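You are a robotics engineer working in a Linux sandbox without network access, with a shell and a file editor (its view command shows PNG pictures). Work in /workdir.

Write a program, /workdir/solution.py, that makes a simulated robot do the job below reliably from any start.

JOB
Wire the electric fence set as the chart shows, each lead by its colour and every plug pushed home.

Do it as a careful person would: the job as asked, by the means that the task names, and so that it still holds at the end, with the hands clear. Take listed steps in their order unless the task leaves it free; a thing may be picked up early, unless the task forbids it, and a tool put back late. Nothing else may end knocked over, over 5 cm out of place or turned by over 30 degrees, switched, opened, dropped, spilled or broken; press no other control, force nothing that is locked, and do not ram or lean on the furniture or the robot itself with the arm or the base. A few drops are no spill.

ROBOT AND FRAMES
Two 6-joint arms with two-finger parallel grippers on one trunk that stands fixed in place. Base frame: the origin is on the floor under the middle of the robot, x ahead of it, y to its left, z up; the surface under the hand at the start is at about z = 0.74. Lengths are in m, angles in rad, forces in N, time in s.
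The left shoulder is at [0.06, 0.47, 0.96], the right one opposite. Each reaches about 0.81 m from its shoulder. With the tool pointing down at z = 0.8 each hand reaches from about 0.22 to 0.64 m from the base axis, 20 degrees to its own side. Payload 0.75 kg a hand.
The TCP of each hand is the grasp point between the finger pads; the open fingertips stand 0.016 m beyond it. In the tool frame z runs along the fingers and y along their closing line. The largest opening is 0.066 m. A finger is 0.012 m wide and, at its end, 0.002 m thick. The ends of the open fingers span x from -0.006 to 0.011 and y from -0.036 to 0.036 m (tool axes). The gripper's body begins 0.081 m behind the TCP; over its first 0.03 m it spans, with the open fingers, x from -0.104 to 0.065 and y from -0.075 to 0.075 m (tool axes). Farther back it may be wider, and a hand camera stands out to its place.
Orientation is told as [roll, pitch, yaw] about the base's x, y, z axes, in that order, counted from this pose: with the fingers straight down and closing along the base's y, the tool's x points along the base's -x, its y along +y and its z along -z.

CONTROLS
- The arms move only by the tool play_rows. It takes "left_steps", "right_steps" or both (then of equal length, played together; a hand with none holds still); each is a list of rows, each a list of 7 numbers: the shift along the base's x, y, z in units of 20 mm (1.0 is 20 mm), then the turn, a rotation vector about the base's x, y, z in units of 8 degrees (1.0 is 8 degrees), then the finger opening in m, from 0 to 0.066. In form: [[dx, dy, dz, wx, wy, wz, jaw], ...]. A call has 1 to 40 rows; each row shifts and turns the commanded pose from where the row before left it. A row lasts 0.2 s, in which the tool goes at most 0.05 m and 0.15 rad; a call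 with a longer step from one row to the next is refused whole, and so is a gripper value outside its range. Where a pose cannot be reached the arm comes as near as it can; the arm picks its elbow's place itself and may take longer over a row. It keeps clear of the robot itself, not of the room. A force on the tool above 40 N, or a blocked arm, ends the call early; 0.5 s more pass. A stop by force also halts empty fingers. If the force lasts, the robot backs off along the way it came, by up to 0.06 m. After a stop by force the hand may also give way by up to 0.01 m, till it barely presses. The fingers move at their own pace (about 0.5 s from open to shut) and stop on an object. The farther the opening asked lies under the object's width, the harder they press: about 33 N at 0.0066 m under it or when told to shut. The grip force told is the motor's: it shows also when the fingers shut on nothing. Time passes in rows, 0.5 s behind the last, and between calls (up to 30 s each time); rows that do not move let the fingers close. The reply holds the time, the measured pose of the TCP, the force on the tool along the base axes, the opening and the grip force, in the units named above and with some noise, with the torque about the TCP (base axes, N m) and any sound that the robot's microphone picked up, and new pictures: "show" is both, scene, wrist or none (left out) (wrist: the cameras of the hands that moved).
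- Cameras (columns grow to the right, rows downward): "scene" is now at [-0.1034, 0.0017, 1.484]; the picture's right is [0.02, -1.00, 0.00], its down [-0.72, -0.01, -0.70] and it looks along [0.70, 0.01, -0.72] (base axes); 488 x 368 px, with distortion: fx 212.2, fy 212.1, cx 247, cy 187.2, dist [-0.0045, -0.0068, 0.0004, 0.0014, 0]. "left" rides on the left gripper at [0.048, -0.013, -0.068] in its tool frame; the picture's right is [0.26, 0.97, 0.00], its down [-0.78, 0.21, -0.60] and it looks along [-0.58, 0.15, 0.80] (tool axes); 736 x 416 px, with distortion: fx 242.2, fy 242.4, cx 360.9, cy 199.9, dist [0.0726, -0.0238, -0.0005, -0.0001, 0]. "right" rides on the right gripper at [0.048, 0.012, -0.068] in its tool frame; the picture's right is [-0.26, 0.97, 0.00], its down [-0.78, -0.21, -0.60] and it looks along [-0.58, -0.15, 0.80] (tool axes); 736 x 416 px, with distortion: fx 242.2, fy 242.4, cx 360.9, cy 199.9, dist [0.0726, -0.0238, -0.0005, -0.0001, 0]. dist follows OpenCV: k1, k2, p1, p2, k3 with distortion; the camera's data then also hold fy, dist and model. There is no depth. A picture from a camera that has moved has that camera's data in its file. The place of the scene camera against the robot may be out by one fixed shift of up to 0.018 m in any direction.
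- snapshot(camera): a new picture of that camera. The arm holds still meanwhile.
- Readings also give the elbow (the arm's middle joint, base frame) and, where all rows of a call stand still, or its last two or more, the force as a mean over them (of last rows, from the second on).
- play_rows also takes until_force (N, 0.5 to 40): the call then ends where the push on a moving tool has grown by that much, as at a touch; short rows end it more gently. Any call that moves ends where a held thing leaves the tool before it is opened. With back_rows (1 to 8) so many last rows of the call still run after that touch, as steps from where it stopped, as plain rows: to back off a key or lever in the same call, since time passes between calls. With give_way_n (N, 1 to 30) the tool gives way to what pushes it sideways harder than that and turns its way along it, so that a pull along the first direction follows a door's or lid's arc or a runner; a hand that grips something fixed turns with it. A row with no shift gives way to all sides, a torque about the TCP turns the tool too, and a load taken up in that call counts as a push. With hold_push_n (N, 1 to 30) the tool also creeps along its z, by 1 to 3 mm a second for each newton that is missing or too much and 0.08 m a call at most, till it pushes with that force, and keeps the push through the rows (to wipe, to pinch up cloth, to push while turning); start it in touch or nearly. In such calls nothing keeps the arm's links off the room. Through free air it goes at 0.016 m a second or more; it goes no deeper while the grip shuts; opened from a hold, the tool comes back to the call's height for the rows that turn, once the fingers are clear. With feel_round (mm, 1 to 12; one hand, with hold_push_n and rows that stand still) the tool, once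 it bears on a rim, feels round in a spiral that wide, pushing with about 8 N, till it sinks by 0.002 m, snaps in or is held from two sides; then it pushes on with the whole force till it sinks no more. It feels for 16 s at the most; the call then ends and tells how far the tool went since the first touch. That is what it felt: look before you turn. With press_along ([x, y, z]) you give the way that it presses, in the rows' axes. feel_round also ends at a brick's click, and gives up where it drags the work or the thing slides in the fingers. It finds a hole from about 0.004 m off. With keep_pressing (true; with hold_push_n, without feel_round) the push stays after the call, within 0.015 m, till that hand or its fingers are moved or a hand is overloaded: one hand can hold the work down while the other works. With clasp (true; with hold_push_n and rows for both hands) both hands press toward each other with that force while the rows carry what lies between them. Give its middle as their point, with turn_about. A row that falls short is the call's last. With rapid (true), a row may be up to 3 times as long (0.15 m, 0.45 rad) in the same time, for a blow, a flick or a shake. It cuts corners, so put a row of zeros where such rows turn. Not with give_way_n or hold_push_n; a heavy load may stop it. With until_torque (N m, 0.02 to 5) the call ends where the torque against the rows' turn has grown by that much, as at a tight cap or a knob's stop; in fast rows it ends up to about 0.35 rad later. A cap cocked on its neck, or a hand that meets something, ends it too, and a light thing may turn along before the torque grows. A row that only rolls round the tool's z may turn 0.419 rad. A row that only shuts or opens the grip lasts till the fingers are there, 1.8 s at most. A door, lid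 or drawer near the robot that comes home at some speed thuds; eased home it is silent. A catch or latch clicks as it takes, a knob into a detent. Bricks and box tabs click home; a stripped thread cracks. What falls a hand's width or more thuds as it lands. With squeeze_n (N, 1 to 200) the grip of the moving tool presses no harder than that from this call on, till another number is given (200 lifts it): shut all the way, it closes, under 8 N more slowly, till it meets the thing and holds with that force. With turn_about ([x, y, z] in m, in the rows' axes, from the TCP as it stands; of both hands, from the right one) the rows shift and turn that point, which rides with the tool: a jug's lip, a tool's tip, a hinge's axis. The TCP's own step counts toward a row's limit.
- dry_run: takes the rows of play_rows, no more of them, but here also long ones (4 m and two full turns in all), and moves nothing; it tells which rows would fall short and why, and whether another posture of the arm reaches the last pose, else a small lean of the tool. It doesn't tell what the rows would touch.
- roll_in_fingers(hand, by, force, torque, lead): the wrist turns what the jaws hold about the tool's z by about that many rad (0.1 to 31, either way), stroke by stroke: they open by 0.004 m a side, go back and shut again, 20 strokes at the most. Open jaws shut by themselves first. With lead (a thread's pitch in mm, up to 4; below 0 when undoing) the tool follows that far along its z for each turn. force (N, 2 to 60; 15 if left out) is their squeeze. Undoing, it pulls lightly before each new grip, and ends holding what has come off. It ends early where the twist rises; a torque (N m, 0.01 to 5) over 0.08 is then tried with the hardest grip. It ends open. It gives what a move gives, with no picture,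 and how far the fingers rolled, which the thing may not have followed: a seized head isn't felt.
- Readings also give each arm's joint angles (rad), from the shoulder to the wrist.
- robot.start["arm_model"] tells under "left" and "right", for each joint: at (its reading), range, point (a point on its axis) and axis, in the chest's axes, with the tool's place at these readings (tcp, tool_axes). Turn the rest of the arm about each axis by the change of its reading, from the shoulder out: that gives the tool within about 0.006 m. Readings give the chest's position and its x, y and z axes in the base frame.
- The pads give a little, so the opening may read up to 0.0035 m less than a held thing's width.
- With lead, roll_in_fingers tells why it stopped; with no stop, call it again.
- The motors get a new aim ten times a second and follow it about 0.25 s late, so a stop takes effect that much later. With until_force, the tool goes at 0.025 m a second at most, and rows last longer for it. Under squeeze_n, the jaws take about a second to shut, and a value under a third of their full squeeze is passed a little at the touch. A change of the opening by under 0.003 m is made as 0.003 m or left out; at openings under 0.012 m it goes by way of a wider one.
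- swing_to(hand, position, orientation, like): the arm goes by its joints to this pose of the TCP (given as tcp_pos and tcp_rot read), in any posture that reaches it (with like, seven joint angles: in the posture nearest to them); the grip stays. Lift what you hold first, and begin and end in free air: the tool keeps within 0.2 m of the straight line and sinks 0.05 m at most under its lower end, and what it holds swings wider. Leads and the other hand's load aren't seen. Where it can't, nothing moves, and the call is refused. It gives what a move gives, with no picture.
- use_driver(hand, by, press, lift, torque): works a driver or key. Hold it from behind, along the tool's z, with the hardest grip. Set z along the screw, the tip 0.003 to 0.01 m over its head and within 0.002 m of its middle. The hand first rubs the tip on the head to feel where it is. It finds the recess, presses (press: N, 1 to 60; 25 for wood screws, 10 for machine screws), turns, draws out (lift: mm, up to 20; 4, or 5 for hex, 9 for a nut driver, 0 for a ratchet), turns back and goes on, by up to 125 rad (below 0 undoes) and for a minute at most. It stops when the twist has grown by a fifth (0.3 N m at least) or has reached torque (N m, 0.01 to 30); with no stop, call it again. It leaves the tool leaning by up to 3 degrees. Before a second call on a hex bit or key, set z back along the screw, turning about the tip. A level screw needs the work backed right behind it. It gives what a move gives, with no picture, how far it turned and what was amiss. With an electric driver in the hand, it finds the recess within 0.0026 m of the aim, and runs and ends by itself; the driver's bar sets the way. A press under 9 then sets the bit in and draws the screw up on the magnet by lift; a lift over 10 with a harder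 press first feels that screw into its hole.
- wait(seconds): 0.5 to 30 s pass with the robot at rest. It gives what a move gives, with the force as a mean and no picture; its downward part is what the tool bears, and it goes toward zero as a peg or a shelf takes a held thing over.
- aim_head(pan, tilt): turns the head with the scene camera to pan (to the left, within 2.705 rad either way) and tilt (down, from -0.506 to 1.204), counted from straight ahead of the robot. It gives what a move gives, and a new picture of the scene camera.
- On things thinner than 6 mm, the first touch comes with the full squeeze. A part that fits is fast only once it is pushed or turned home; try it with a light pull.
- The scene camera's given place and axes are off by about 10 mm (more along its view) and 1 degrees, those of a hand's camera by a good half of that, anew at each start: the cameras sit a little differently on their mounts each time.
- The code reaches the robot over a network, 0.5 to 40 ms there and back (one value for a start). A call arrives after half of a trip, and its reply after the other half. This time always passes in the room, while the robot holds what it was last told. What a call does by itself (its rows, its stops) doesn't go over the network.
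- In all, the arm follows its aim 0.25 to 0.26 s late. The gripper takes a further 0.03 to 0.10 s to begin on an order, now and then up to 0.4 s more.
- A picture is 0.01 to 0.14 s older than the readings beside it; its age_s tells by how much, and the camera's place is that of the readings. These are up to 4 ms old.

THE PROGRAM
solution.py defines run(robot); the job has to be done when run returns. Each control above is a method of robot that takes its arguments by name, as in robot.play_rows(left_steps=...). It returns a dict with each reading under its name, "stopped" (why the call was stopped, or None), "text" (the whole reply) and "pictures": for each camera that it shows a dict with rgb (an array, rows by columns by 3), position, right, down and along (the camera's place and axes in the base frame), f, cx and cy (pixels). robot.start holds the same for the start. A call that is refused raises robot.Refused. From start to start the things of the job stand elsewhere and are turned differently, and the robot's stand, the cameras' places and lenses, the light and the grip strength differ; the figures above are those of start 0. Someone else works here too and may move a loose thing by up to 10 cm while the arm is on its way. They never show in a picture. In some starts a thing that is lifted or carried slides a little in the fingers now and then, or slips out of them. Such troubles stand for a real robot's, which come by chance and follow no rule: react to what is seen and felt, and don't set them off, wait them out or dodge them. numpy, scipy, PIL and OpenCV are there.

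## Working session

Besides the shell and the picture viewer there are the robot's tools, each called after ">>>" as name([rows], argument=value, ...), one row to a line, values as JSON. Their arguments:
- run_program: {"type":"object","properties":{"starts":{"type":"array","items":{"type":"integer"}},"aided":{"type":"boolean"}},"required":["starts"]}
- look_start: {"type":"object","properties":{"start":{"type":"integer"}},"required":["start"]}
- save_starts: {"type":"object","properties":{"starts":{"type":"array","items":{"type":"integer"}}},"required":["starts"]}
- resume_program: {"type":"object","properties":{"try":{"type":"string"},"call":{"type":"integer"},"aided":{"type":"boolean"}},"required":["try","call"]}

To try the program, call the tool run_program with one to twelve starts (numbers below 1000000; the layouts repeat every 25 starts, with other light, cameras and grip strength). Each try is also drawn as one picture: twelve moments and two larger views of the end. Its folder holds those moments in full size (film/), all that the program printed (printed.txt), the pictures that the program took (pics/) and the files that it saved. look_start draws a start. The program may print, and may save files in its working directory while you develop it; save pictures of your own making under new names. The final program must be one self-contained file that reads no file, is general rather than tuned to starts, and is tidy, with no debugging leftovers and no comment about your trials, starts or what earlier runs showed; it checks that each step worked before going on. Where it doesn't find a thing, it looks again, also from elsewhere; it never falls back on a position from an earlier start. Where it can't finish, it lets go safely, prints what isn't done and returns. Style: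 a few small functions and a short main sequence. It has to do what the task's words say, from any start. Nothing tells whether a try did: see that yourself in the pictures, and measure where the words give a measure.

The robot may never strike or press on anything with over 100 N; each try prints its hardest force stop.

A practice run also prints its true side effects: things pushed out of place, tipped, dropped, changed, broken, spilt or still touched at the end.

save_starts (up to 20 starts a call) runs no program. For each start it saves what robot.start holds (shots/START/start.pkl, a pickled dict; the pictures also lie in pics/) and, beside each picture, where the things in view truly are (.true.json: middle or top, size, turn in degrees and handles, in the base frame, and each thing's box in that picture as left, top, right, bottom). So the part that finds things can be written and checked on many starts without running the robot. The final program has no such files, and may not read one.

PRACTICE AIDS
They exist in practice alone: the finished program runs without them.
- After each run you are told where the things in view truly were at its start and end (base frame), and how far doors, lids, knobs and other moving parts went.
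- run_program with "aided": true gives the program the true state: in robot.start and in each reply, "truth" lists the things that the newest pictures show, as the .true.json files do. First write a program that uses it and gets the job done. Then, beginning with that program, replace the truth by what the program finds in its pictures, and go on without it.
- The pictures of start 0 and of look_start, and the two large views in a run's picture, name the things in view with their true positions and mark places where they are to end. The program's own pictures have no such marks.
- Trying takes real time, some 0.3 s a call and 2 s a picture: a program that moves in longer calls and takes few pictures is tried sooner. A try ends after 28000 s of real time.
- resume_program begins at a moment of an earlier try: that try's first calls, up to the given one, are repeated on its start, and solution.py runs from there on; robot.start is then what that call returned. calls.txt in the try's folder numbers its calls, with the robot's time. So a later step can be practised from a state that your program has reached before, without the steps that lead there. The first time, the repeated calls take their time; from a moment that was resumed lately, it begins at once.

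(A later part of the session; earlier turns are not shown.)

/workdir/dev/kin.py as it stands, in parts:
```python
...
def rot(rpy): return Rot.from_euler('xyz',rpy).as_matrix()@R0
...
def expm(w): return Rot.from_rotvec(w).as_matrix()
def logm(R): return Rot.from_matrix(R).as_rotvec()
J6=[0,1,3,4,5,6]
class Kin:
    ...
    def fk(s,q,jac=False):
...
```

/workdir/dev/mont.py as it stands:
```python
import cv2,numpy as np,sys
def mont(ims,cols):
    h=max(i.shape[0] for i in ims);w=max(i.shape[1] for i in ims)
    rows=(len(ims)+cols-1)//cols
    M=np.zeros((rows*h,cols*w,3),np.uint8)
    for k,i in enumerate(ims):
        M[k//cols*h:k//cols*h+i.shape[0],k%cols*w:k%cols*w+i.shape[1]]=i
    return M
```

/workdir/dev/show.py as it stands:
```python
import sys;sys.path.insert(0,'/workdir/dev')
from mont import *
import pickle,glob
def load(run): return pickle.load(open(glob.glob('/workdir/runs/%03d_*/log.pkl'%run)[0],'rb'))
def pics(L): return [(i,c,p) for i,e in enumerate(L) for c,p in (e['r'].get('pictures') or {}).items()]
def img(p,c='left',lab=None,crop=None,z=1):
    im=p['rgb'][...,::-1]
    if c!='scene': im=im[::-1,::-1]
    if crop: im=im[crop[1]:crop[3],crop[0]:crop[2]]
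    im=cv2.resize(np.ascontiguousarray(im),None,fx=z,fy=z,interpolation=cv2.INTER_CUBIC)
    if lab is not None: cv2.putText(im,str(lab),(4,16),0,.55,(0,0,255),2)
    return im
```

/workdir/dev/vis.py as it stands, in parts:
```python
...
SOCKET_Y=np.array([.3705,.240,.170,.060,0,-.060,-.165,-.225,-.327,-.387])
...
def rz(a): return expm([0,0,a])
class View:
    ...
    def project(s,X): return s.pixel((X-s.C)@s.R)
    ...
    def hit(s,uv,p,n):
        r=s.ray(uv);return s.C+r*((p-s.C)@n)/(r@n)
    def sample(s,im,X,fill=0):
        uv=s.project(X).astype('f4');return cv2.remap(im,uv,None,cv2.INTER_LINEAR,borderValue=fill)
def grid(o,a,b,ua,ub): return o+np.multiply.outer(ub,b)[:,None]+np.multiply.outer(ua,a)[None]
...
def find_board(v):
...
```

View /tmp/m.png

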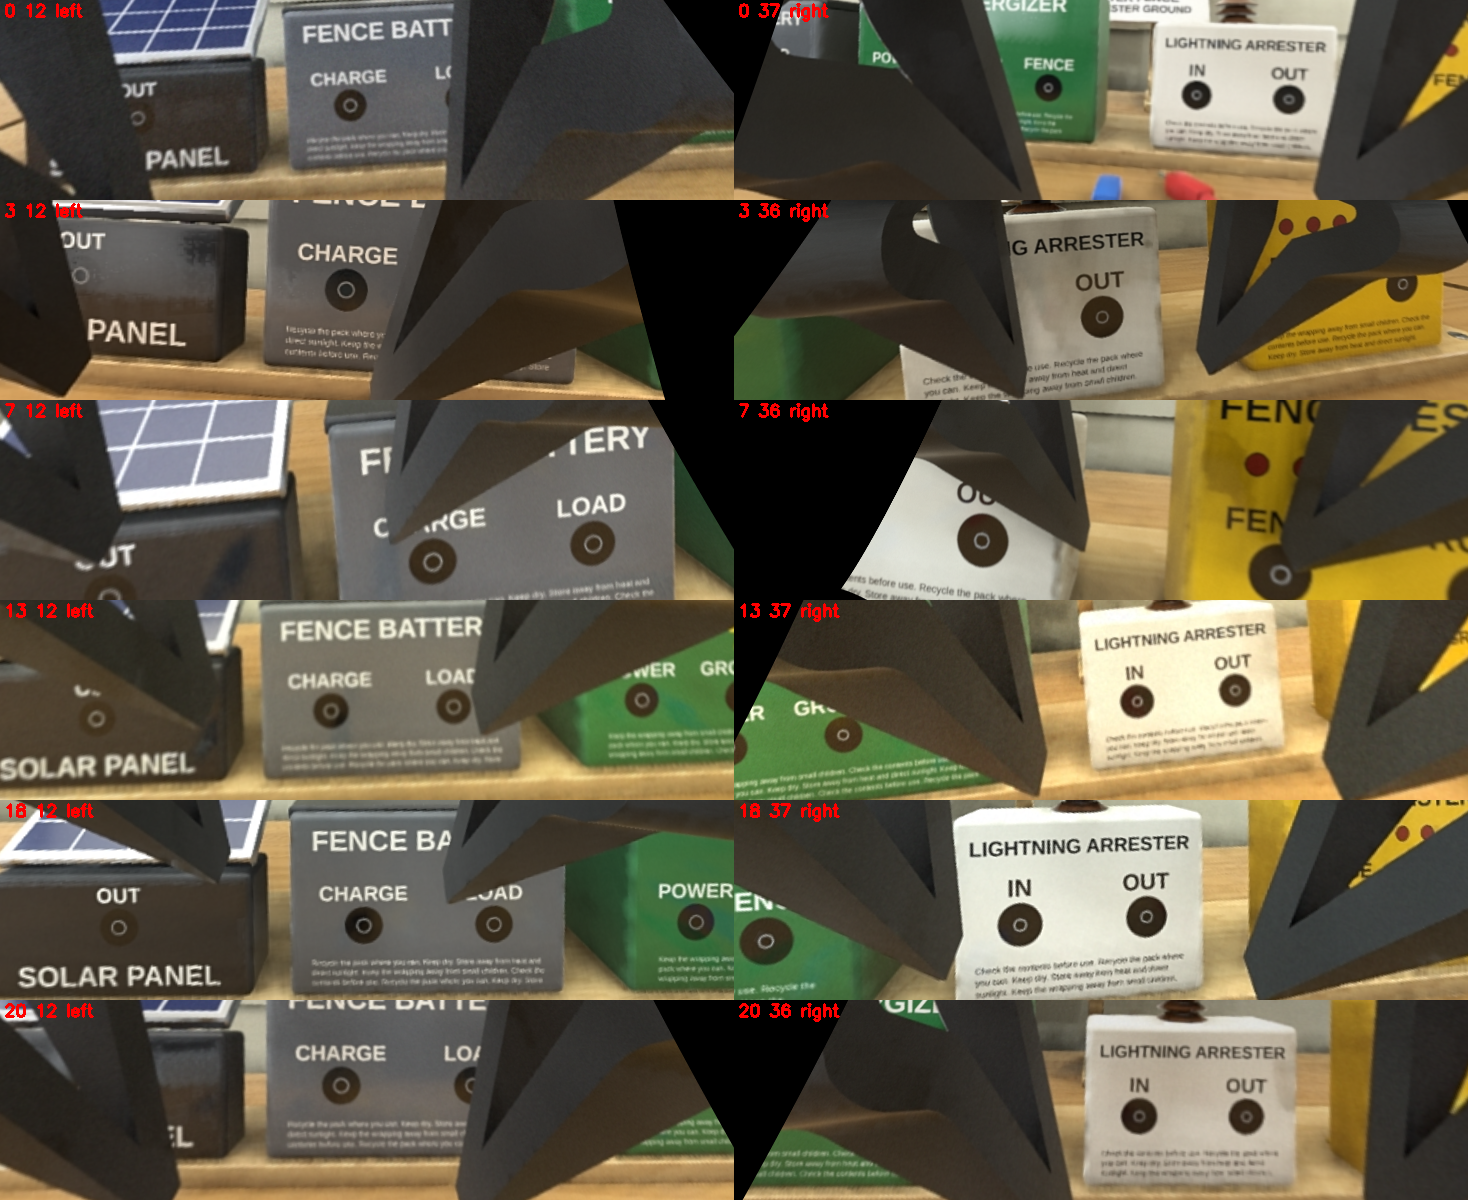

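```bash
cd /workdir; cat > dev/ring.py <<'E'
from vis import *
def ring_template(r,blur,half):
    d=np.hypot(*np.mgrid[-half:half+1,-half:half+1])
    return np.exp(-.5*((d-r)/blur)**2).astype('f4')
def rings(v,o,yaw,scales=(0.8,0.9,1,1.12,1.25),ys=None,zs=(-.05,.05),least=0.6):
    B=rz(yaw);c=(v.C-o)@B;step=.0006;dist=np.hypot(c[0],c[2])
    ys=(c[1]-1.5*dist,c[1]+1.5*dist) if ys is None else ys
    X=grid(o,B[:,1],[0,0,1],np.arange(*ys,step),np.arange(*zs,step))
    g=v.sample(np.sqrt(v.rgb.astype('f4').mean(2)+5),X)
    best=np.zeros(g.shape,'f4');size=best.copy()
    for s in scales:
        half=int(round(.0072*s/step));T=ring_template(.00385*s/step,np.hypot(.0005*s,.85*dist/v.f[0])/step,half)
        m=np.pad(cv2.matchTemplate(g,T,cv2.TM_CCOEFF_NORMED),half)
        size[m>best]=s;best=np.maximum(best,m)
    out=[]
    for i,j in np.argwhere((best>least)&(best==cv2.dilate(best,np.ones((15,15))))):
        w=np.maximum(best[i-2:i+3,j-2:j+3]-.75*best[i,j],0)
        out.append((v.project(np.tensordot(w/w.sum(),X[i-2:i+3,j-2:j+3],2)),best[i,j],size[i,j]))
    return out
E
cat > /tmp/a.py <<'E'
import sys;sys.path.insert(0,'/workdir/dev')
from show import *
from ring import *
import time
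pat=[];D={}
for s in (0,3,7,13,18,20):
    L=pickle.load(open('runs/012_start%d/log.pkl'%s,'rb'))
    o,yaw=find_board(View(L[3]['r']['pictures']['scene']))
    if s==7:o[0]-=.05
    P=[(i,c,p) for i,c,p in pics(L) if L[i]['tag']=='cal']
    t=time.time()
    for i,c,p in P:
        v=View(p);R=rings(v,o,yaw,least=.5);D[s,i]=R
        for uv,sc,sz in R:
            pat.append((sc,cv2.resize(cv2.getRectSubPix(v.rgb,(48,48),tuple(map(float,uv)))[::-1,::-1,::-1].copy(),(56,56))))
    print(s,len(P),time.time()-t)
pat.sort(key=lambda p:-p[0]);print(len(pat))
pat=pat[len(pat)//4:][::1][:500]
for sc,im in pat: cv2.putText(im,'%d'%(sc*100),(0,10),0,.4,(0,0,255),1)
cv2.imwrite('/tmp/m.png',mont([p[1] for p in pat],26))
E
python3 /tmp/a.py
```

```text
0 32 1.1500732898712158
3 31 1.0812702178955078
7 31 0.7122237682342529
13 32 0.9975101947784424
18 32 0.9874618053436279
20 31 0.9530835151672363
5592
```

View /tmp/m.png

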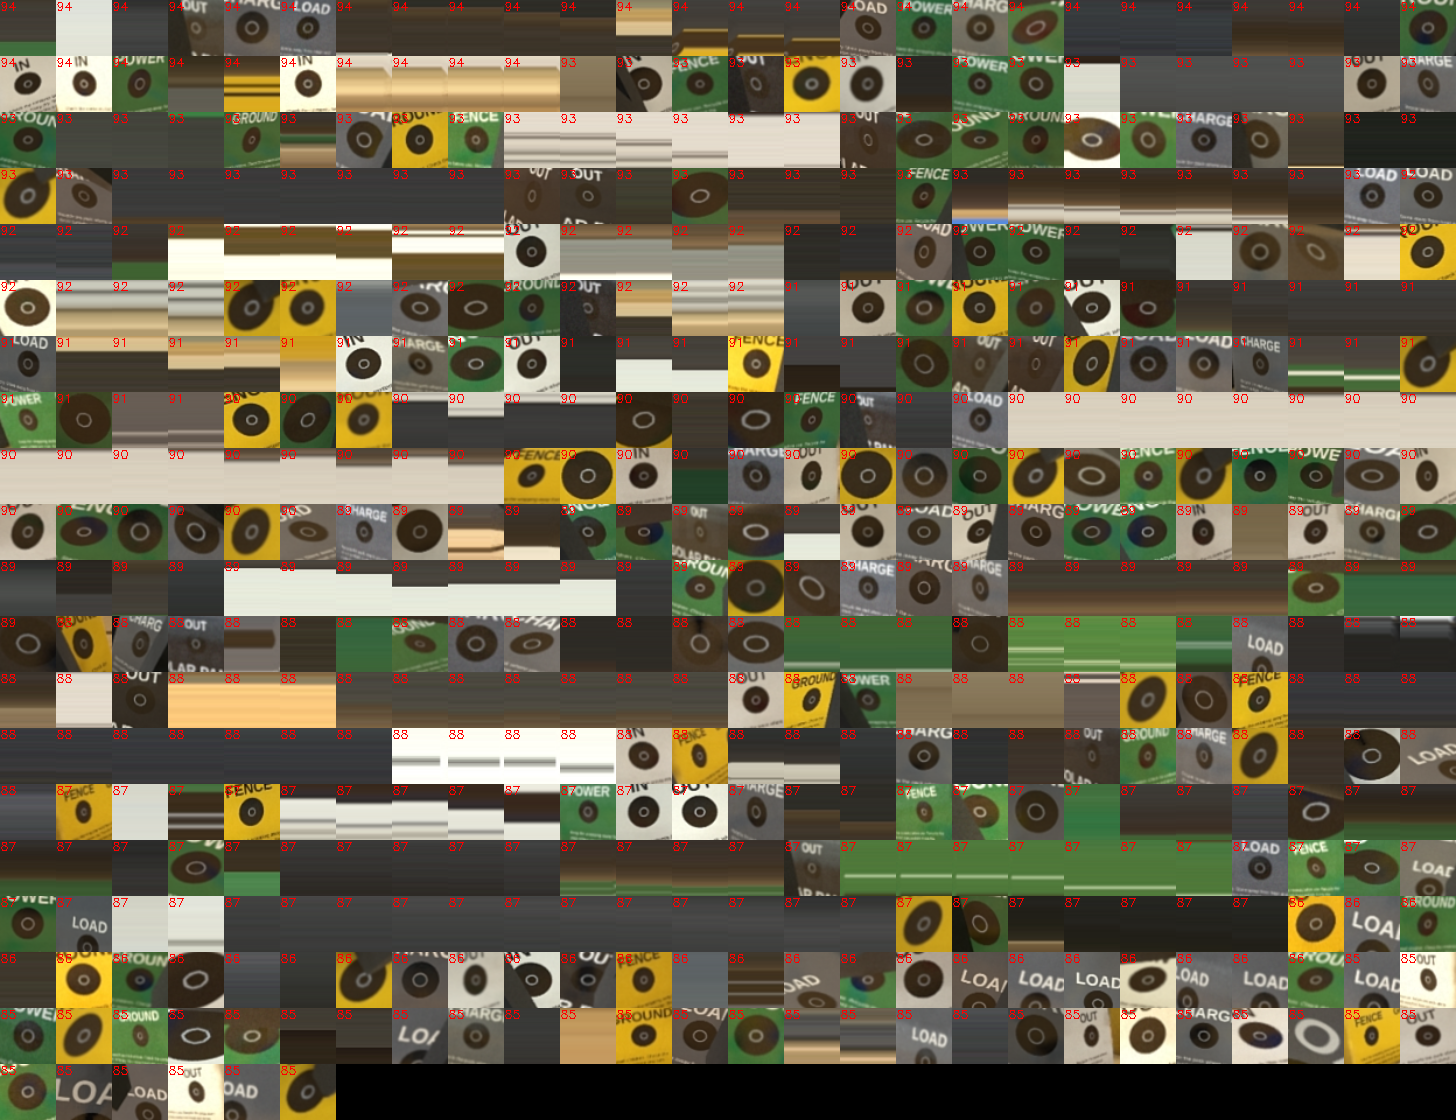

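```bash
cd /workdir; cat > dev/ring.py <<'E'
from vis import *
def ring_score(g,r,blur,outer):
    d=np.hypot(*np.mgrid[-int(outer):int(outer)+1,-int(outer):int(outer)+1]);M=(d<=outer)/(d<=outer).sum()
    T=np.exp(-.5*((d-r)/blur)**2);T=(T-(T*M).sum());T=T*M/np.sqrt((T*T*M).sum())
    mean=cv2.filter2D(g,-1,M)
    return cv2.filter2D(g,-1,T)/np.sqrt(np.maximum(cv2.filter2D(g*g,-1,M)-mean*mean,0)+.01)*np.clip((11.5-mean),0,1)
def rings(v,o,yaw,scales=(0.8,0.9,1,1.12,1.25),ys=None,zs=(-.05,.05),least=0.6):
    B=rz(yaw);c=(v.C-o)@B;step=.0006;dist=np.hypot(c[0],c[2])
    ys=(c[1]-1.5*dist,c[1]+1.5*dist) if ys is None else ys
    X=grid(o,B[:,1],[0,0,1],np.arange(*ys,step),np.arange(*zs,step))
    g=v.sample(np.sqrt(v.rgb.astype('f4').mean(2)+5),X).astype('f8')
    m=np.array([ring_score(g,.00385*s/step,np.hypot(.0005*s,.85*dist/v.f[0])/step,.0095*s/step) for s in scales])
    best=m.max(0);size=np.array(scales)[m.argmax(0)];best[:3]=best[-3:]=0;best[:,:3]=best[:,-3:]=0
    out=[]
    for i,j in np.argwhere((best>least)&(best==cv2.dilate(best,np.ones((15,15))))):
        w=np.maximum(best[i-2:i+3,j-2:j+3]-.75*best[i,j],0)
        out.append((v.project(np.tensordot(w/w.sum(),X[i-2:i+3,j-2:j+3],2)),best[i,j],size[i,j]))
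    return out
E
sed -i 's/pat=pat\[len(pat)\/\/4:\]\[::1\]\[:500\]/pat=pat[300:760]/; s/least=.5/least=.45/' /tmp/a.py; python3 /tmp/a.py
```

```text
0 32 3.7530763149261475
3 31 3.6346871852874756
7 31 2.542452812194824
13 32 3.356576442718506
18 32 3.499171257019043
20 31 3.500486373901367
1790
```

View /tmp/m.png

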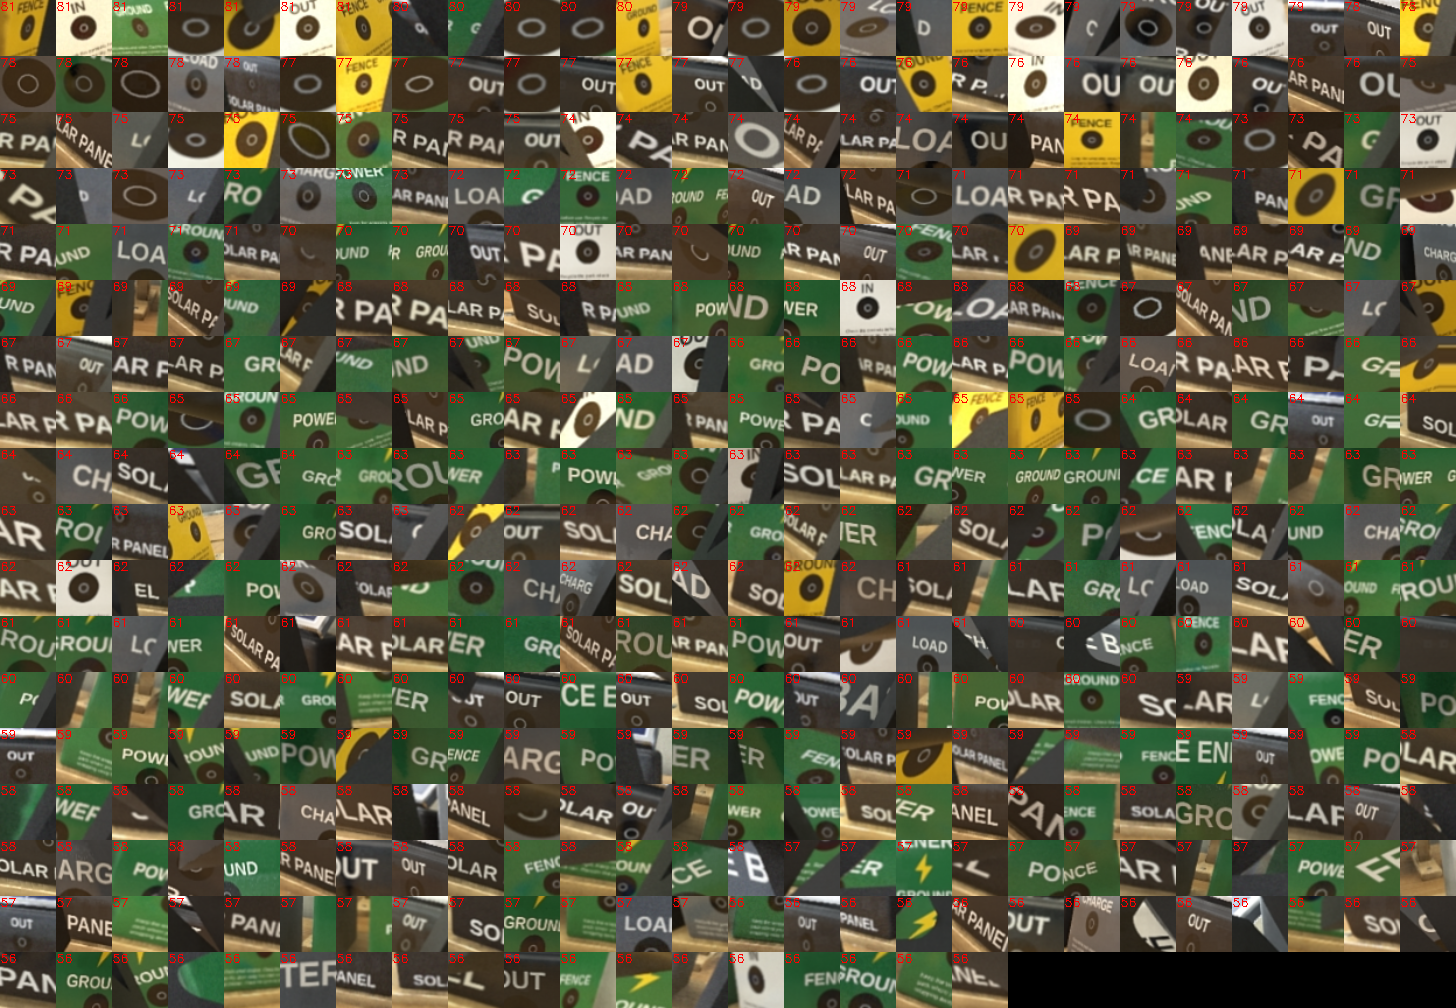

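```bash
cd /workdir; sed -i 's/.0095\*s\/step/.0085*s\/step/' dev/ring.py; cat > dev/det.py <<'E'
import sys;sys.path.insert(0,'/workdir/dev')
from show import *
from ring import *
out={}
for s in (0,3,7,13,18,20):
    L=pickle.load(open('/workdir/runs/012_start%d/log.pkl'%s,'rb'))
    o,yaw=find_board(View(L[3]['r']['pictures']['scene']))
    if s==7:o[0]-=.05
    D=[]
    for i,c,p in pics(L):
        if L[i]['tag']!='cal' or L[i]['r']['stopped']:continue
        v=View(p);r=L[i]['r'];q=np.array(r[c+'_joint angles'])[J6]
        pp={k:p[k] for k in p if k!='rgb'};pp['rgb']=None
        D.append(dict(i=i,h=c,p=pp,q=q,aim=L[i]['aim'],dq=q-np.array(L[i-1]['r'][c+'_joint angles'])[J6],tcp=np.array(r[c+'_tcp_pos']),R=rot(r[c+'_tcp_rot']),rings=[x for x in rings(v,o,yaw,scales=(.7,.8,.9,1,1.12,1.25),least=.78)]))
    st={'arm_model':L[0]['r']['arm_model']}
    out[s]=dict(o=o,yaw=yaw,D=D,start=st)
pickle.dump(out,open('/workdir/dev/det.pkl','wb'))
E
python3 dev/det.py; cat > /tmp/a.py <<'E'
import sys;sys.path.insert(0,'/workdir/dev')
from vis import *
import pickle
np.set_printoptions(precision=4,suppress=True,linewidth=200)
A=pickle.load(open('/workdir/dev/det.pkl','rb'))
for s,a in A.items():
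    for h in('left','right'):
        K=Kin(a['start'],h);M=[]
        for d in a['D']:
            if d['h']!=h:continue
            v=View(d['p']);p,R=K.fk(d['q'])
            M.append(np.r_[(v.C-d['tcp'])@d['R'],logm(d['R'].T@v.R),d['tcp']-p,logm(d['R']@R.T)])
        M=np.array(M);print(s,h,M.mean(0),M.std(0).max(),sum(len(d['rings']) for d in a['D'] if d['h']==h),d['p']['f'],d['p']['cx'],d['p']['cy'],d['p']['dist'])
print(a['start'])
E
python3 /tmp/a.py
```

```text
0 left [ 0.0468 -0.0122 -0.068  -0.544  -0.4182  1.2629 -0.0001 -0.0001 -0.0001  0.      0.0002 -0.0002] 0.0013795820766398692 38 242.2 360.9 199.9 [ 0.0726 -0.0238 -0.0005 -0.0001  0.    ]
0 right [ 0.048   0.0128 -0.0688 -0.449  -0.5822  1.7579  0.0001  0.0001 -0.     -0.0003  0.0001 -0.0001] 0.001111593276213039 26 242.2 360.9 199.9 [ 0.0726 -0.0238 -0.0005 -0.0001  0.    ]
3 left [ 0.0477 -0.013  -0.0684 -0.5448 -0.4177  1.2629  0.0001  0.     -0.     -0.0001 -0.0001  0.0002] 0.0008282627329056063 32 242.2 360.9 199.9 [ 0.0726 -0.0238 -0.0005 -0.0001  0.    ]
3 right [ 0.0465  0.0126 -0.0679 -0.4495 -0.5814  1.7579 -0.     -0.0002 -0.     -0.0004  0.0003 -0.0004] 0.001010481204018384 33 242.2 360.9 199.9 [ 0.0726 -0.0238 -0.0005 -0.0001  0.    ]
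7 left [ 0.0475 -0.0134 -0.0684 -0.544  -0.4184  1.2642 -0.0001  0.     -0.     -0.0001  0.0001 -0.    ] 0.0011761670358780335 23 242.2 360.9 199.9 [ 0.0726 -0.0238 -0.0005 -0.0001  0.    ]
7 right [ 0.0464  0.0132 -0.068  -0.4482 -0.5825  1.7591 -0.0001  0.0002 -0.0002 -0.     -0.0001  0.0003] 0.0010640290216266896 16 242.2 360.9 199.9 [ 0.0726 -0.0238 -0.0005 -0.0001  0.    ]
13 left [ 0.0468 -0.0126 -0.0679 -0.5442 -0.4187  1.2652  0.0001  0.0001 -0.      0.0002 -0.0005 -0.    ] 0.0012504382777198887 35 242.2 360.9 199.9 [ 0.0726 -0.0238 -0.0005 -0.0001  0.    ]
13 right [ 0.0475  0.0134 -0.0683 -0.4488 -0.5831  1.76   -0.      0.0002  0.      0.0001  0.0001  0.0003] 0.0010555046976478818 40 242.2 360.9 199.9 [ 0.0726 -0.0238 -0.0005 -0.0001  0.    ]
18 left [ 0.0447 -0.0123 -0.0646 -0.5438 -0.4168  1.2646 -0.      0.0001 -0.0001 -0.0001  0.0002  0.0005] 0.001254858058375018 27 242.2 360.9 199.9 [ 0.0726 -0.0238 -0.0005 -0.0001  0.    ]
18 right [ 0.0471  0.0132 -0.068  -0.447  -0.5807  1.7593  0.      0.0001 -0.      0.0002  0.     -0.0001] 0.001025073102602107 33 242.2 360.9 199.9 [ 0.0726 -0.0238 -0.0005 -0.0001  0.    ]
20 left [ 0.047  -0.0121 -0.0681 -0.5444 -0.4201  1.2634 -0.0001  0.      0.      0.0005 -0.0003 -0.0005] 0.0014040704412294296 28 242.2 360.9 199.9 [ 0.0726 -0.0238 -0.0005 -0.0001  0.    ]
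20 right [ 0.048   0.0123 -0.0686 -0.4497 -0.5834  1.759   0.0002 -0.      0.0001  0.0001 -0.0003 -0.0003] 0.0011654097522103668 29 242.2 360.9 199.9 [ 0.0726 -0.0238 -0.0005 -0.0001  0.    ]
{'arm_model': {'left': {'at': [1.07076, 0.39985, 0.00017, 0.96726, 0.00192, 1.79036, 1.06709], 'range': [[-3.05433, 3.05433], [-1.81514, 1.22173], [0.0, 0.0], [0.03491, 3.10669], [-3.05433, 3.05433], [-1.8326, 2.19911], [-3.05433, 3.05433]], 'point': [[0.06, 0.47, -0.0481], [0.06, 0.47, 0.0], [0.06, 0.47, 0.0], [0.1423, 0.3194, 0.2531], [0.2362, 0.1475, 0.2936], [0.2832, 0.0615, 0.3138], [0.2822, 0.0629, 0.2091]], 'axis': [[0.0, 0.0, -1.0], [0.8776, 0.4794, 0.0], [0.0, 0.0, 0.0], [0.8776, 0.4794, 0.0], [-0.4695, 0.8595, -0.2022], [0.8778, 0.4791, -0.0019], [0.0093, -0.0131, 0.9999]], 'slides': [False, False, False, False, False, False, False], 'tcp': [0.2814, 0.0641, 0.1141], 'tool_axes': [[-1.0, 0.0032, 0.0085], [0.0033, 0.9999, 0.0131], [-0.0085, 0.0131, -0.9999]]}, 'right': {'at': [0.60231, -0.01117, 0.0, 1.50255, -0.00105, 1.66435, 0.599], 'range': [[-3.05433, 3.05433], [-1.81514, 1.22173], [0.0, 0.0], [0.03491, 3.10669], [-3.05433, 3.05433], [-1.8326, 2.19911], [-3.05433, 3.05433]], 'point': [[0.06, -0.47, -0.048], [0.06, -0.47, 0.0], [0.06, -0.47, 0.0], [0.1063, -0.4382, 0.3006], [0.2706, -0.3252, 0.3165], [0.3527, -0.2687, 0.3244], [0.3516, -0.2696, 0.2197]], 'axis': [[0.0, 0.0, 1.0], [-0.5666, 0.824, 0.0], [0.0, 0.0, 0.0], [-0.5666, 0.824, 0.0], [0.8214, 0.5648, 0.0793], [-0.5666, 0.824, -0.0011], [-0.0111, -0.0089, -0.9999]], 'slides': [False, False, False, False, False, False, False], 'tcp': [0.3506, -0.2705, 0.1247], 'tool_axes': [[-0.9999, -0.0025, 0.0103], [-0.0026, 1.0, -0.0089], [-0.0103, -0.0089, -0.9999]]}}}
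```

```bash
cd /workdir; cat > dev/ba.py <<'E'
import sys;sys.path.insert(0,'/workdir/dev')
from vis import *
import pickle
from scipy.optimize import least_squares
np.set_printoptions(precision=1,suppress=True,linewidth=220)
A=pickle.load(open('/workdir/dev/det.pkl','rb'))
def frames(K,q):
    R=np.eye(3);t=np.zeros(3);Ax=[];P=[]
    for a,p,d in zip(K.ax,K.pt,q-K.q0):
        Ax.append(R@a);P.append(R@p+t);E=expm(a*d);t=t+R@(p-E@p);R=R@E
    return np.array(Ax),np.array(P),R@K.p0+t,R@K.R0
def grav(K,q):
    Ax,P,p,R=frames(K,q);g=np.array([0,0,-9.81])
    ms=[(0.8,(P[1]+P[2])/2,1),(0.5,(P[2]+P[3])/2,2),(0.4,(P[3]+P[4])/2,3),(0.2,(P[4]+P[5])/2,4),(0.7,p+R@[0.0,0,-0.11],5)]
    return np.array([sum(m*Ax[j]@np.cross(c-P[j],g) for m,c,k in ms if k>=j) for j in range(6)])
def prep(a):
    for d in a['D']:
        K=d['K']=Kin(a['start'],d['h']);v=d['v']=View(d['p']);p,R=K.fk(d['q'])
        d['mC']=(v.C-p)@R;d['mR']=R.T@v.R;d['tau']=grav(K,d['q'])
NP=6+6+6+6
def cam(d,x):
    q=d['q']+x[:6]+x[12:18]*d['tau']+x[18:24]*np.sign(d['dq'])
    p,R=d['K'].fk(q);return p+R@(d['mC']+x[6:9]),R@expm(x[9:12])@d['mR']
def sockets(b,dy): return np.array([b[0],b[1],SOCKET_Z])+np.outer(SOCKET_Y+dy,rz(b[2])[:,1])
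def solve(a,sig,verbose=False,free=0.0005,x0=None):
    prep(a);D=a['D']
    # grid search
    best=[]
    for dx in np.arange(-.05,.05,.005):
        o=a['o']+[dx,0,0];ys=np.array([d['v'].hit(r[0],o,np.array([1.,0,0]))[1] for d in D for r in d['rings']])
        for dy in np.arange(-.04,.04,.004): best.append((np.exp(-.5*((ys[:,None]-o[1]-dy-SOCKET_Y)/.008)**2).max(1).sum(),o[0],o[1]+dy))
    b=np.array([*max(best)[1:],0]);X=np.r_[b,np.zeros(10+2*NP)] if x0 is None else x0.copy()
    S=np.r_[1,1,.05,np.full(10,free),sig,sig];X0=np.r_[b,np.zeros(10+2*NP)]
    def views(X):
        return [View(d['p'],*cam(d,X[13:13+NP] if d['h']=='left' else X[13+NP:])) for d in D]
    for it,th in enumerate((.04,.02,.006) if x0 is None else (.006,)):
        P=sockets(X[:3],X[3:13]);obs=[]
        for n,(d,v) in enumerate(zip(D,views(X))):
            for r in d['rings']:
                hgt=v.hit(r[0],P[4],rz(X[2])[:,0]);e=np.linalg.norm((P-hgt)*[1,1,.5 if it==0 else 1],axis=1);k=e.argmin()
                if e[k]<th: obs.append((n,k,r[0]))
        def f(z):
            X=X0+z*S;V=views(X);P=sockets(X[:3],X[3:13])
            return np.r_[np.concatenate([(V[n].project(P[k])-uv)/.7 for n,k,uv in obs]),z]
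        m=len(obs)*2
        def loss(z):
            c=[25,9,9][it] if x0 is None else 9;t=np.where(np.arange(len(z))<m,z/c,0);r=np.array([c*np.log1p(t),1/(1+t),-1/c/(1+t)**2]);r[0,m:]=z[m:];r[2,m:]=0;return r
        res=least_squares(f,(X-X0)/S,loss=loss,max_nfev=15);X=X0+res.x*S
    e=res.fun[:m].reshape(-1,2)*.7
    return X,obs,e
if __name__=='__main__':
    out={}
    for s,a in A.items():
        sig=np.r_[np.full(6,.03),np.full(3,.005),np.full(3,.01),np.full(6,1e-6),np.full(6,1e-6)]
        X,obs,e=solve(a,sig,free=.004)
        print(s,len(obs),sum(len(d['rings']) for d in a['D']),'board',X[:3]*1e3,'dy',X[3:13]*1e3,'rms',np.sqrt((e**2).mean()).round(2),np.median(abs(e)).round(2))
        for x in(X[13:13+NP],X[13+NP:]): print('    off',x[:6]*1e3,'mount',x[6:12]*1e3)
        out[s]=X
    pickle.dump(out,open('/workdir/dev/ba.pkl','wb'))
E
time python3 dev/ba.py
```

```text
0 45 64 board [506.2 -64.7  23.7] dy [-2.8 -2.5 -2.8 -2.1 -1.   0.8  0.   9.5  0.   0.9] rms 1.32 0.37
    off [-33.1   5.7  -2.4 -30.2  43.   -8.7] mount [-4.4 -0.3 -4.8  2.4  7.9  1.6]
    off [-40.3  38.9 -31.9 -62.6 -39.1 -83.3] mount [ -4.2  -6.3  -7.  -16.9  -7.5  -7.9]
3 59 65 board [546.3  55.1  -9.2] dy [ 1.1  0.6  0.6  0.3  0.4  0.4  0.6  0.5 -2.  -2.4] rms 0.68 0.33
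    off [ -5.9   1.8   5.9  23.2 -29.6  28.9] mount [-2.2 -6.5  2.5 -3.8  8.2 -1.6]
    off [-34.8  -7.6   7.7  78.2   8.4  33.5] mount [ 8.9  3.1 -6.1 -6.4 12.2  4.2]
7 35 39 board [537.6 116.8  19.2] dy [ 0.1  0.7  0.8  1.6  0.5 -0.3  0.5  0.7 -2.2 -2.3] rms 0.4 0.3
    off [-12.8  -0.3   7.8 -10.6  53.7 -57.3] mount [ 1.2 -5.9 -6.7 -5.1 13.2  7.4]
    off [ 31.3  12.1  -8.6 -50.4  -4.2 -55.9] mount [-0.3  1.5 -1.8  2.8 11.  -6.2]
13 75 75 board [550.4  16.6  12.4] dy [ 0.2  0.6  0.8  0.9  1.   1.   1.   0.5 -2.9 -3.1] rms 0.31 0.18
    off [-10.   -3.1  -1.1  -8.9   9.2 -21. ] mount [2.3 1.6 1.7 1.8 0.6 1.9]
    off [ -1.7  -2.6  -4.8  31.5 -42.   62.3] mount [ -1.4  -0.4   2.1  11.3 -11.7   6.8]
18 47 60 board [445.4  13.3 -14.5] dy [ 0.   0.   8.7 -0.   0.1 -0.1 -0.5 -0.7 -3.7 -3.8] rms 0.95 0.45
    off [ 30.9   3.7 -21.   13.4 -53.1   8.1] mount [  6.4 -28.9   0.3 -74.6 -16.4   4.3]
    off [-26.   -7.    7.8  48.6  28.9  28.9] mount [-4.2  0.5  7.4  1.9 -8.2  3.2]
20 53 57 board [544.2 -94.1  -9. ] dy [ 1.1  0.  -0.9 -0.9  1.9  0.7  1.1  1.1 -1.1 -3.1] rms 1.05 0.43
    off [-10.8  -1.5   0.4  42.3 -10.6 -51.5] mount [ 2.8  2.3  7.8 -1.5  3.6  4.9]
    off [  0.5   1.6  -8.3 -30.7  18.   22.9] mount [ 4.5  5.   0.2  9.  -5.1  1.8]
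real	0m42.800s
user	0m58.014s
sys	0m0.119s
```

```bash
cd /workdir; cat > dev/ekf.py <<'E'
import sys;sys.path.insert(0,'/workdir/dev')
from ba import *
import itertools,vis
SY=np.array([.370,.240,.170,.060,0,-.060,-.165,-.225,-.330,-.390])
def predict(d,x):
    i=3 if d['h']=='left' else 3+NP;e=x[i:i+NP];tau=d['tau'];sg=np.sign(d['dq'])
    Ax,P,p,R=frames(d['K'],d['q']+e[:6]+e[12:18]*tau+e[18:24]*sg)
    v=View(d['p'],p+R@(d['mC']+e[6:9]),R@expm(e[9:12])@d['mR'])
    B=rz(x[2]);X=np.array([x[0],x[1],SOCKET_Z])+np.outer(SY,B[:,1])
    uv=v.project(X);H=np.zeros((10,2,len(x)))
    for k in range(10):
        Jp=(v.project(X[k]+np.eye(3)*1e-4)-uv[k]).T/1e-4
        H[k,:,:3]=Jp@np.c_[[1,0,0],[0,1,0],-B[:,0]*SY[k]]
        Jq=Jp@-np.cross(Ax,X[k]-P).T
        H[k,:,i:i+NP]=np.c_[Jq,Jp@-R,Jp@-np.cross(R.T,X[k]-v.C).T,Jq*tau,Jq*sg]
    return uv,H,v
def run(a,sig,pix=.5,drift=0,avg=False,verbose=False):
    prep(a);x=np.r_[a['o'][:2],0,np.zeros(2*NP)];C=np.diag(np.r_[.03,.02,.02,sig,sig]**2);out=[];tot=0;used=[]
    if avg:
        for h in('left','right'):
            D=[d for d in a['D'] if d['h']==h];mC=np.median([d['mC'] for d in D],0);mR=Rot.from_matrix([d['mR'] for d in D]).mean().as_matrix()
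            for d in D:d['mC']=mC;d['mR']=mR
    for d in a['D']:
        i=3 if d['h']=='left' else 3+NP;C[i:i+6,i:i+6]+=np.eye(6)*drift**2
        uv,H,v=predict(d,x);Z=np.array([r[0] for r in d['rings']]).reshape(-1,2)
        def cost(pairs):
            if not pairs:return 0
            h=np.concatenate([H[k] for _,k in pairs]);e=np.concatenate([Z[j]-uv[k] for j,k in pairs]);S=h@C@h.T+np.eye(len(e))*(pix**2+(.02*abs(e).max())**2)
            return e@np.linalg.solve(S,e)+np.linalg.slogdet(S)[1]-22*len(pairs)
        hyp=[[]]
        for j in range(len(Z)):
            hyp=sorted(hyp+[p+[(j,k)] for p in hyp for k in range(10) if k not in [b for _,b in p] and np.linalg.norm(Z[j]-uv[k])<150],key=cost)[:12]
        pairs=hyp[0]
        if not pairs: continue
        x0=x.copy()
        for it in range(3):
            if it:uv,H,v=predict(d,x)
            h=np.concatenate([H[k] for _,k in pairs]);e=np.concatenate([Z[j]-uv[k] for j,k in pairs])
            if it==0:e0=e.copy()
            S=h@C@h.T+np.eye(len(e))*pix**2;G=C@h.T@np.linalg.inv(S);inn=e+h@(x-x0);x=x0+G@inn
        tot+=.5*(inn@np.linalg.solve(S,inn)+np.linalg.slogdet(S)[1])
        C=C-G@h@C;out.append(e0);used.append((d,pairs))
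        if verbose:print('  ',d['i'],d['h'],len(Z),[k for _,k in pairs],e0)
    return x,C,tot,out,used
SIG=np.r_[.006,.006,.006,.04,.04,.04,np.full(3,.004),np.full(3,.007),np.full(6,1e-6),np.full(6,1e-6)]
if __name__=='__main__':
    for s,a in A.items():
        x,C,tot,out,_=run(a,SIG,verbose=s in(0,))
        print(s,sum(len(e)//2 for e in out),sum(len(d['rings']) for d in a['D']),round(tot),x[:3]*1e3,np.sqrt(np.diag(C))[:3]*1e3,'avg',round(run(a,SIG,avg=True)[2]))
        for i in(3,3+NP):print('     ',x[i:i+6]*1e3,x[i+6:i+12]*1e3,'+-',np.sqrt(np.diag(C))[i:i+12]*1e3)
E
time python3 dev/ekf.py
```

```text
   9 left 2 [0] [-0. -3.]
   10 left 2 [0] [-6.9  6.3]
   11 left 2 [0, 1] [-2.4 -5.4 -0.1 -0.2]
   12 left 2 [0, 1] [-0.3  1.2 -0.1  0.6]
   13 left 2 [1, 2] [ 1.5 -1.2  1.7 -1.8]
   14 left 5 [1, 2, 4, 5] [-0.3 -0.8  0.  -0.5  1.4 -0.   2.   0.2]
   15 left 1 [3] [0.9 0.5]
   16 left 2 [3, 4] [-0.1 -0.3  0.4 -0.2]
   17 left 3 [2, 3, 4] [-3.  -1.3 -0.8 -1.   0.8 -0.9]
   18 left 2 [5] [3.3 1.5]
   19 left 3 [2, 3] [ 0.7  0.2  0.8 -0.1]
   20 left 2 [1, 2] [ 0.1  0.7 -0.2  0.6]
   22 left 2 [0, 1] [ 0.3 -0.2  0.4 -0.1]
   23 left 4 [0, 1, 2] [-0.3 -0.3 -0.  -0.2 -0.  -0.1]
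   24 left 3 [0, 1, 2] [-0.2 -0.3  0.1 -0.3  0.2 -0.4]
   33 right 2 [9, 8] [-24.1 -14.7 -27.1  -8.1]
   34 right 2 [9, 8] [ 1.8  0.4 -0.5  0.9]
   35 right 2 [9, 7] [-1.3 -0.2 -2.3  1. ]
   36 right 1 [7] [-0.3  2.9]
   37 right 2 [7, 6] [-1.5 -1.2 -2.  -2. ]
   39 right 3 [8, 5, 3] [ 0.3 -0.3 -0.8 -1.4 -1.8 -1.9]
   40 right 3 [5, 4, 3] [ 0.5 -0.2 -0.3 -0.5 -1.3 -0.5]
   41 right 3 [4, 3, 2] [-4.   3.3 -2.6  3.1 -1.   3.4]
   42 right 1 [8] [-0.1  0. ]
   43 right 3 [9, 8, 7] [1.  0.5 0.9 0.6 0.7 1.1]
   44 right 1 [8] [ 0.7 -0.4]
   45 right 1 [9] [0.1 0.2]
   46 right 1 [8] [-0.1 -0.3]
   47 right 1 [8] [0.1 0.3]
0 57 64 60 [497.  -82.9  15.7] [0.5 0.8 1.2] avg 84
      [ -8.3  -1.1  -0.8 -28.6  42.6  -4.5] [-2.6 -5.9 -1.9 -1.6  3.7 -0.1] +- [1.2 1.3 1.6 1.4 1.6 7.  0.8 0.8 0.7 1.4 1.9 6.8]
      [ 35.7   5.3  -2.7 -54.4 -51.1 -72.9] [-6.2  3.5 -0.9  4.9 -8.2 -3. ] +- [1.7 1.6 1.5 1.6 1.  6.9 0.7 0.9 0.8 1.5 2.2 6.8]
3 25 65 150 [546.4  75.1 -16.8] [1.  0.9 2.2] avg 167
      [  9.9 -13.   23.7 -84.1   0.7 146.9] [-0.5  5.8  7.7  4.8  2.2 -5.3] +- [2.1 2.6 4.7 4.9 2.4 9.5 1.  1.4 1.1 4.  3.7 6.9]
      [-15.5  -2.1  12.5  77.1 -11.4  47.8] [  5.8   9.8  -6.2 -15.8   1.   -7. ] +- [1.5 1.8 2.4 1.3 1.3 7.1 0.6 0.9 0.6 2.4 2.3 6.8]
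7 35 39 93 [536.6 116.8  14.3] [0.4 0.6 1.2] avg 115
      [-11.4   3.2   4.9  -8.3  54.7 -66.9] [-0.4 -5.8 -8.2 -5.7 19.6  3.2] +- [1.3 2.  1.7 1.1 1.  7.  0.6 0.7 0.6 1.6 2.2 6.8]
      [ 32.5   7.7  -2.6 -46.7  -2.5 -52.3] [ 0.4  1.1 -2.1  0.7 10.3 -8.3] +- [0.9 1.3 1.8 1.2 1.3 6.9 0.4 0.5 0.8 1.8 1.6 6.7]
13 75 75 27 [549.4  16.5   9.9] [0.4 0.6 0.9] avg 66
      [ -8.   -3.3  -1.2  -8.3   9.7 -22.9] [2.4 1.7 1.7 2.4 0.6 1.3] +- [1.1 1.5 1.3 0.9 0.9 7.1 0.5 0.6 0.5 1.1 1.3 6.8]
      [ -0.7  -3.9  -1.5  32.  -41.8  69.1] [ -1.4  -1.1   2.   11.  -13.7   2.3] +- [1.  1.2 1.1 0.7 0.8 7.  0.4 0.6 0.4 1.  1.5 6.9]
18 56 60 83 [442.3   8.2 -10.4] [0.4 0.7 0.9] avg 113
      [ -7.3  -7.    3.2  48.4  -5.1 -43.8] [ 10.    0.9 -15.6  -7.7  -2.9  -3.4] +- [1.  1.2 1.4 1.9 1.  7.2 0.3 0.6 0.5 1.3 1.9 6.7]
      [-24.8  -2.1   6.3  49.1  29.3  33.5] [-4.1 -5.1  5.4 -3.4 -9.2 -1.5] +- [1.  1.1 1.1 0.9 0.8 6.8 0.4 0.7 0.4 1.5 1.8 6.7]
20 50 57 190 [543.3 -96.6  -6.7] [0.4 0.6 1.1] avg 202
      [ -7.4  -0.   -3.8  43.   -4.4 -49.4] [2.5 1.8 8.4 3.4 3.4 5.1] +- [0.8 1.5 2.1 1.6 2.7 7.3 0.5 0.7 0.7 2.2 2.2 6.8]
      [ -0.5   6.5  -4.2 -38.1  11.5  34. ] [ 2.7  2.6 -2.2 10.8 -4.7 -1.8] +- [1.3 2.4 1.8 1.1 0.9 7.  0.5 0.7 0.8 1.1 1.8 6.7]
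real	0m2.262s
user	0m2.171s
sys	0m0.132s
```

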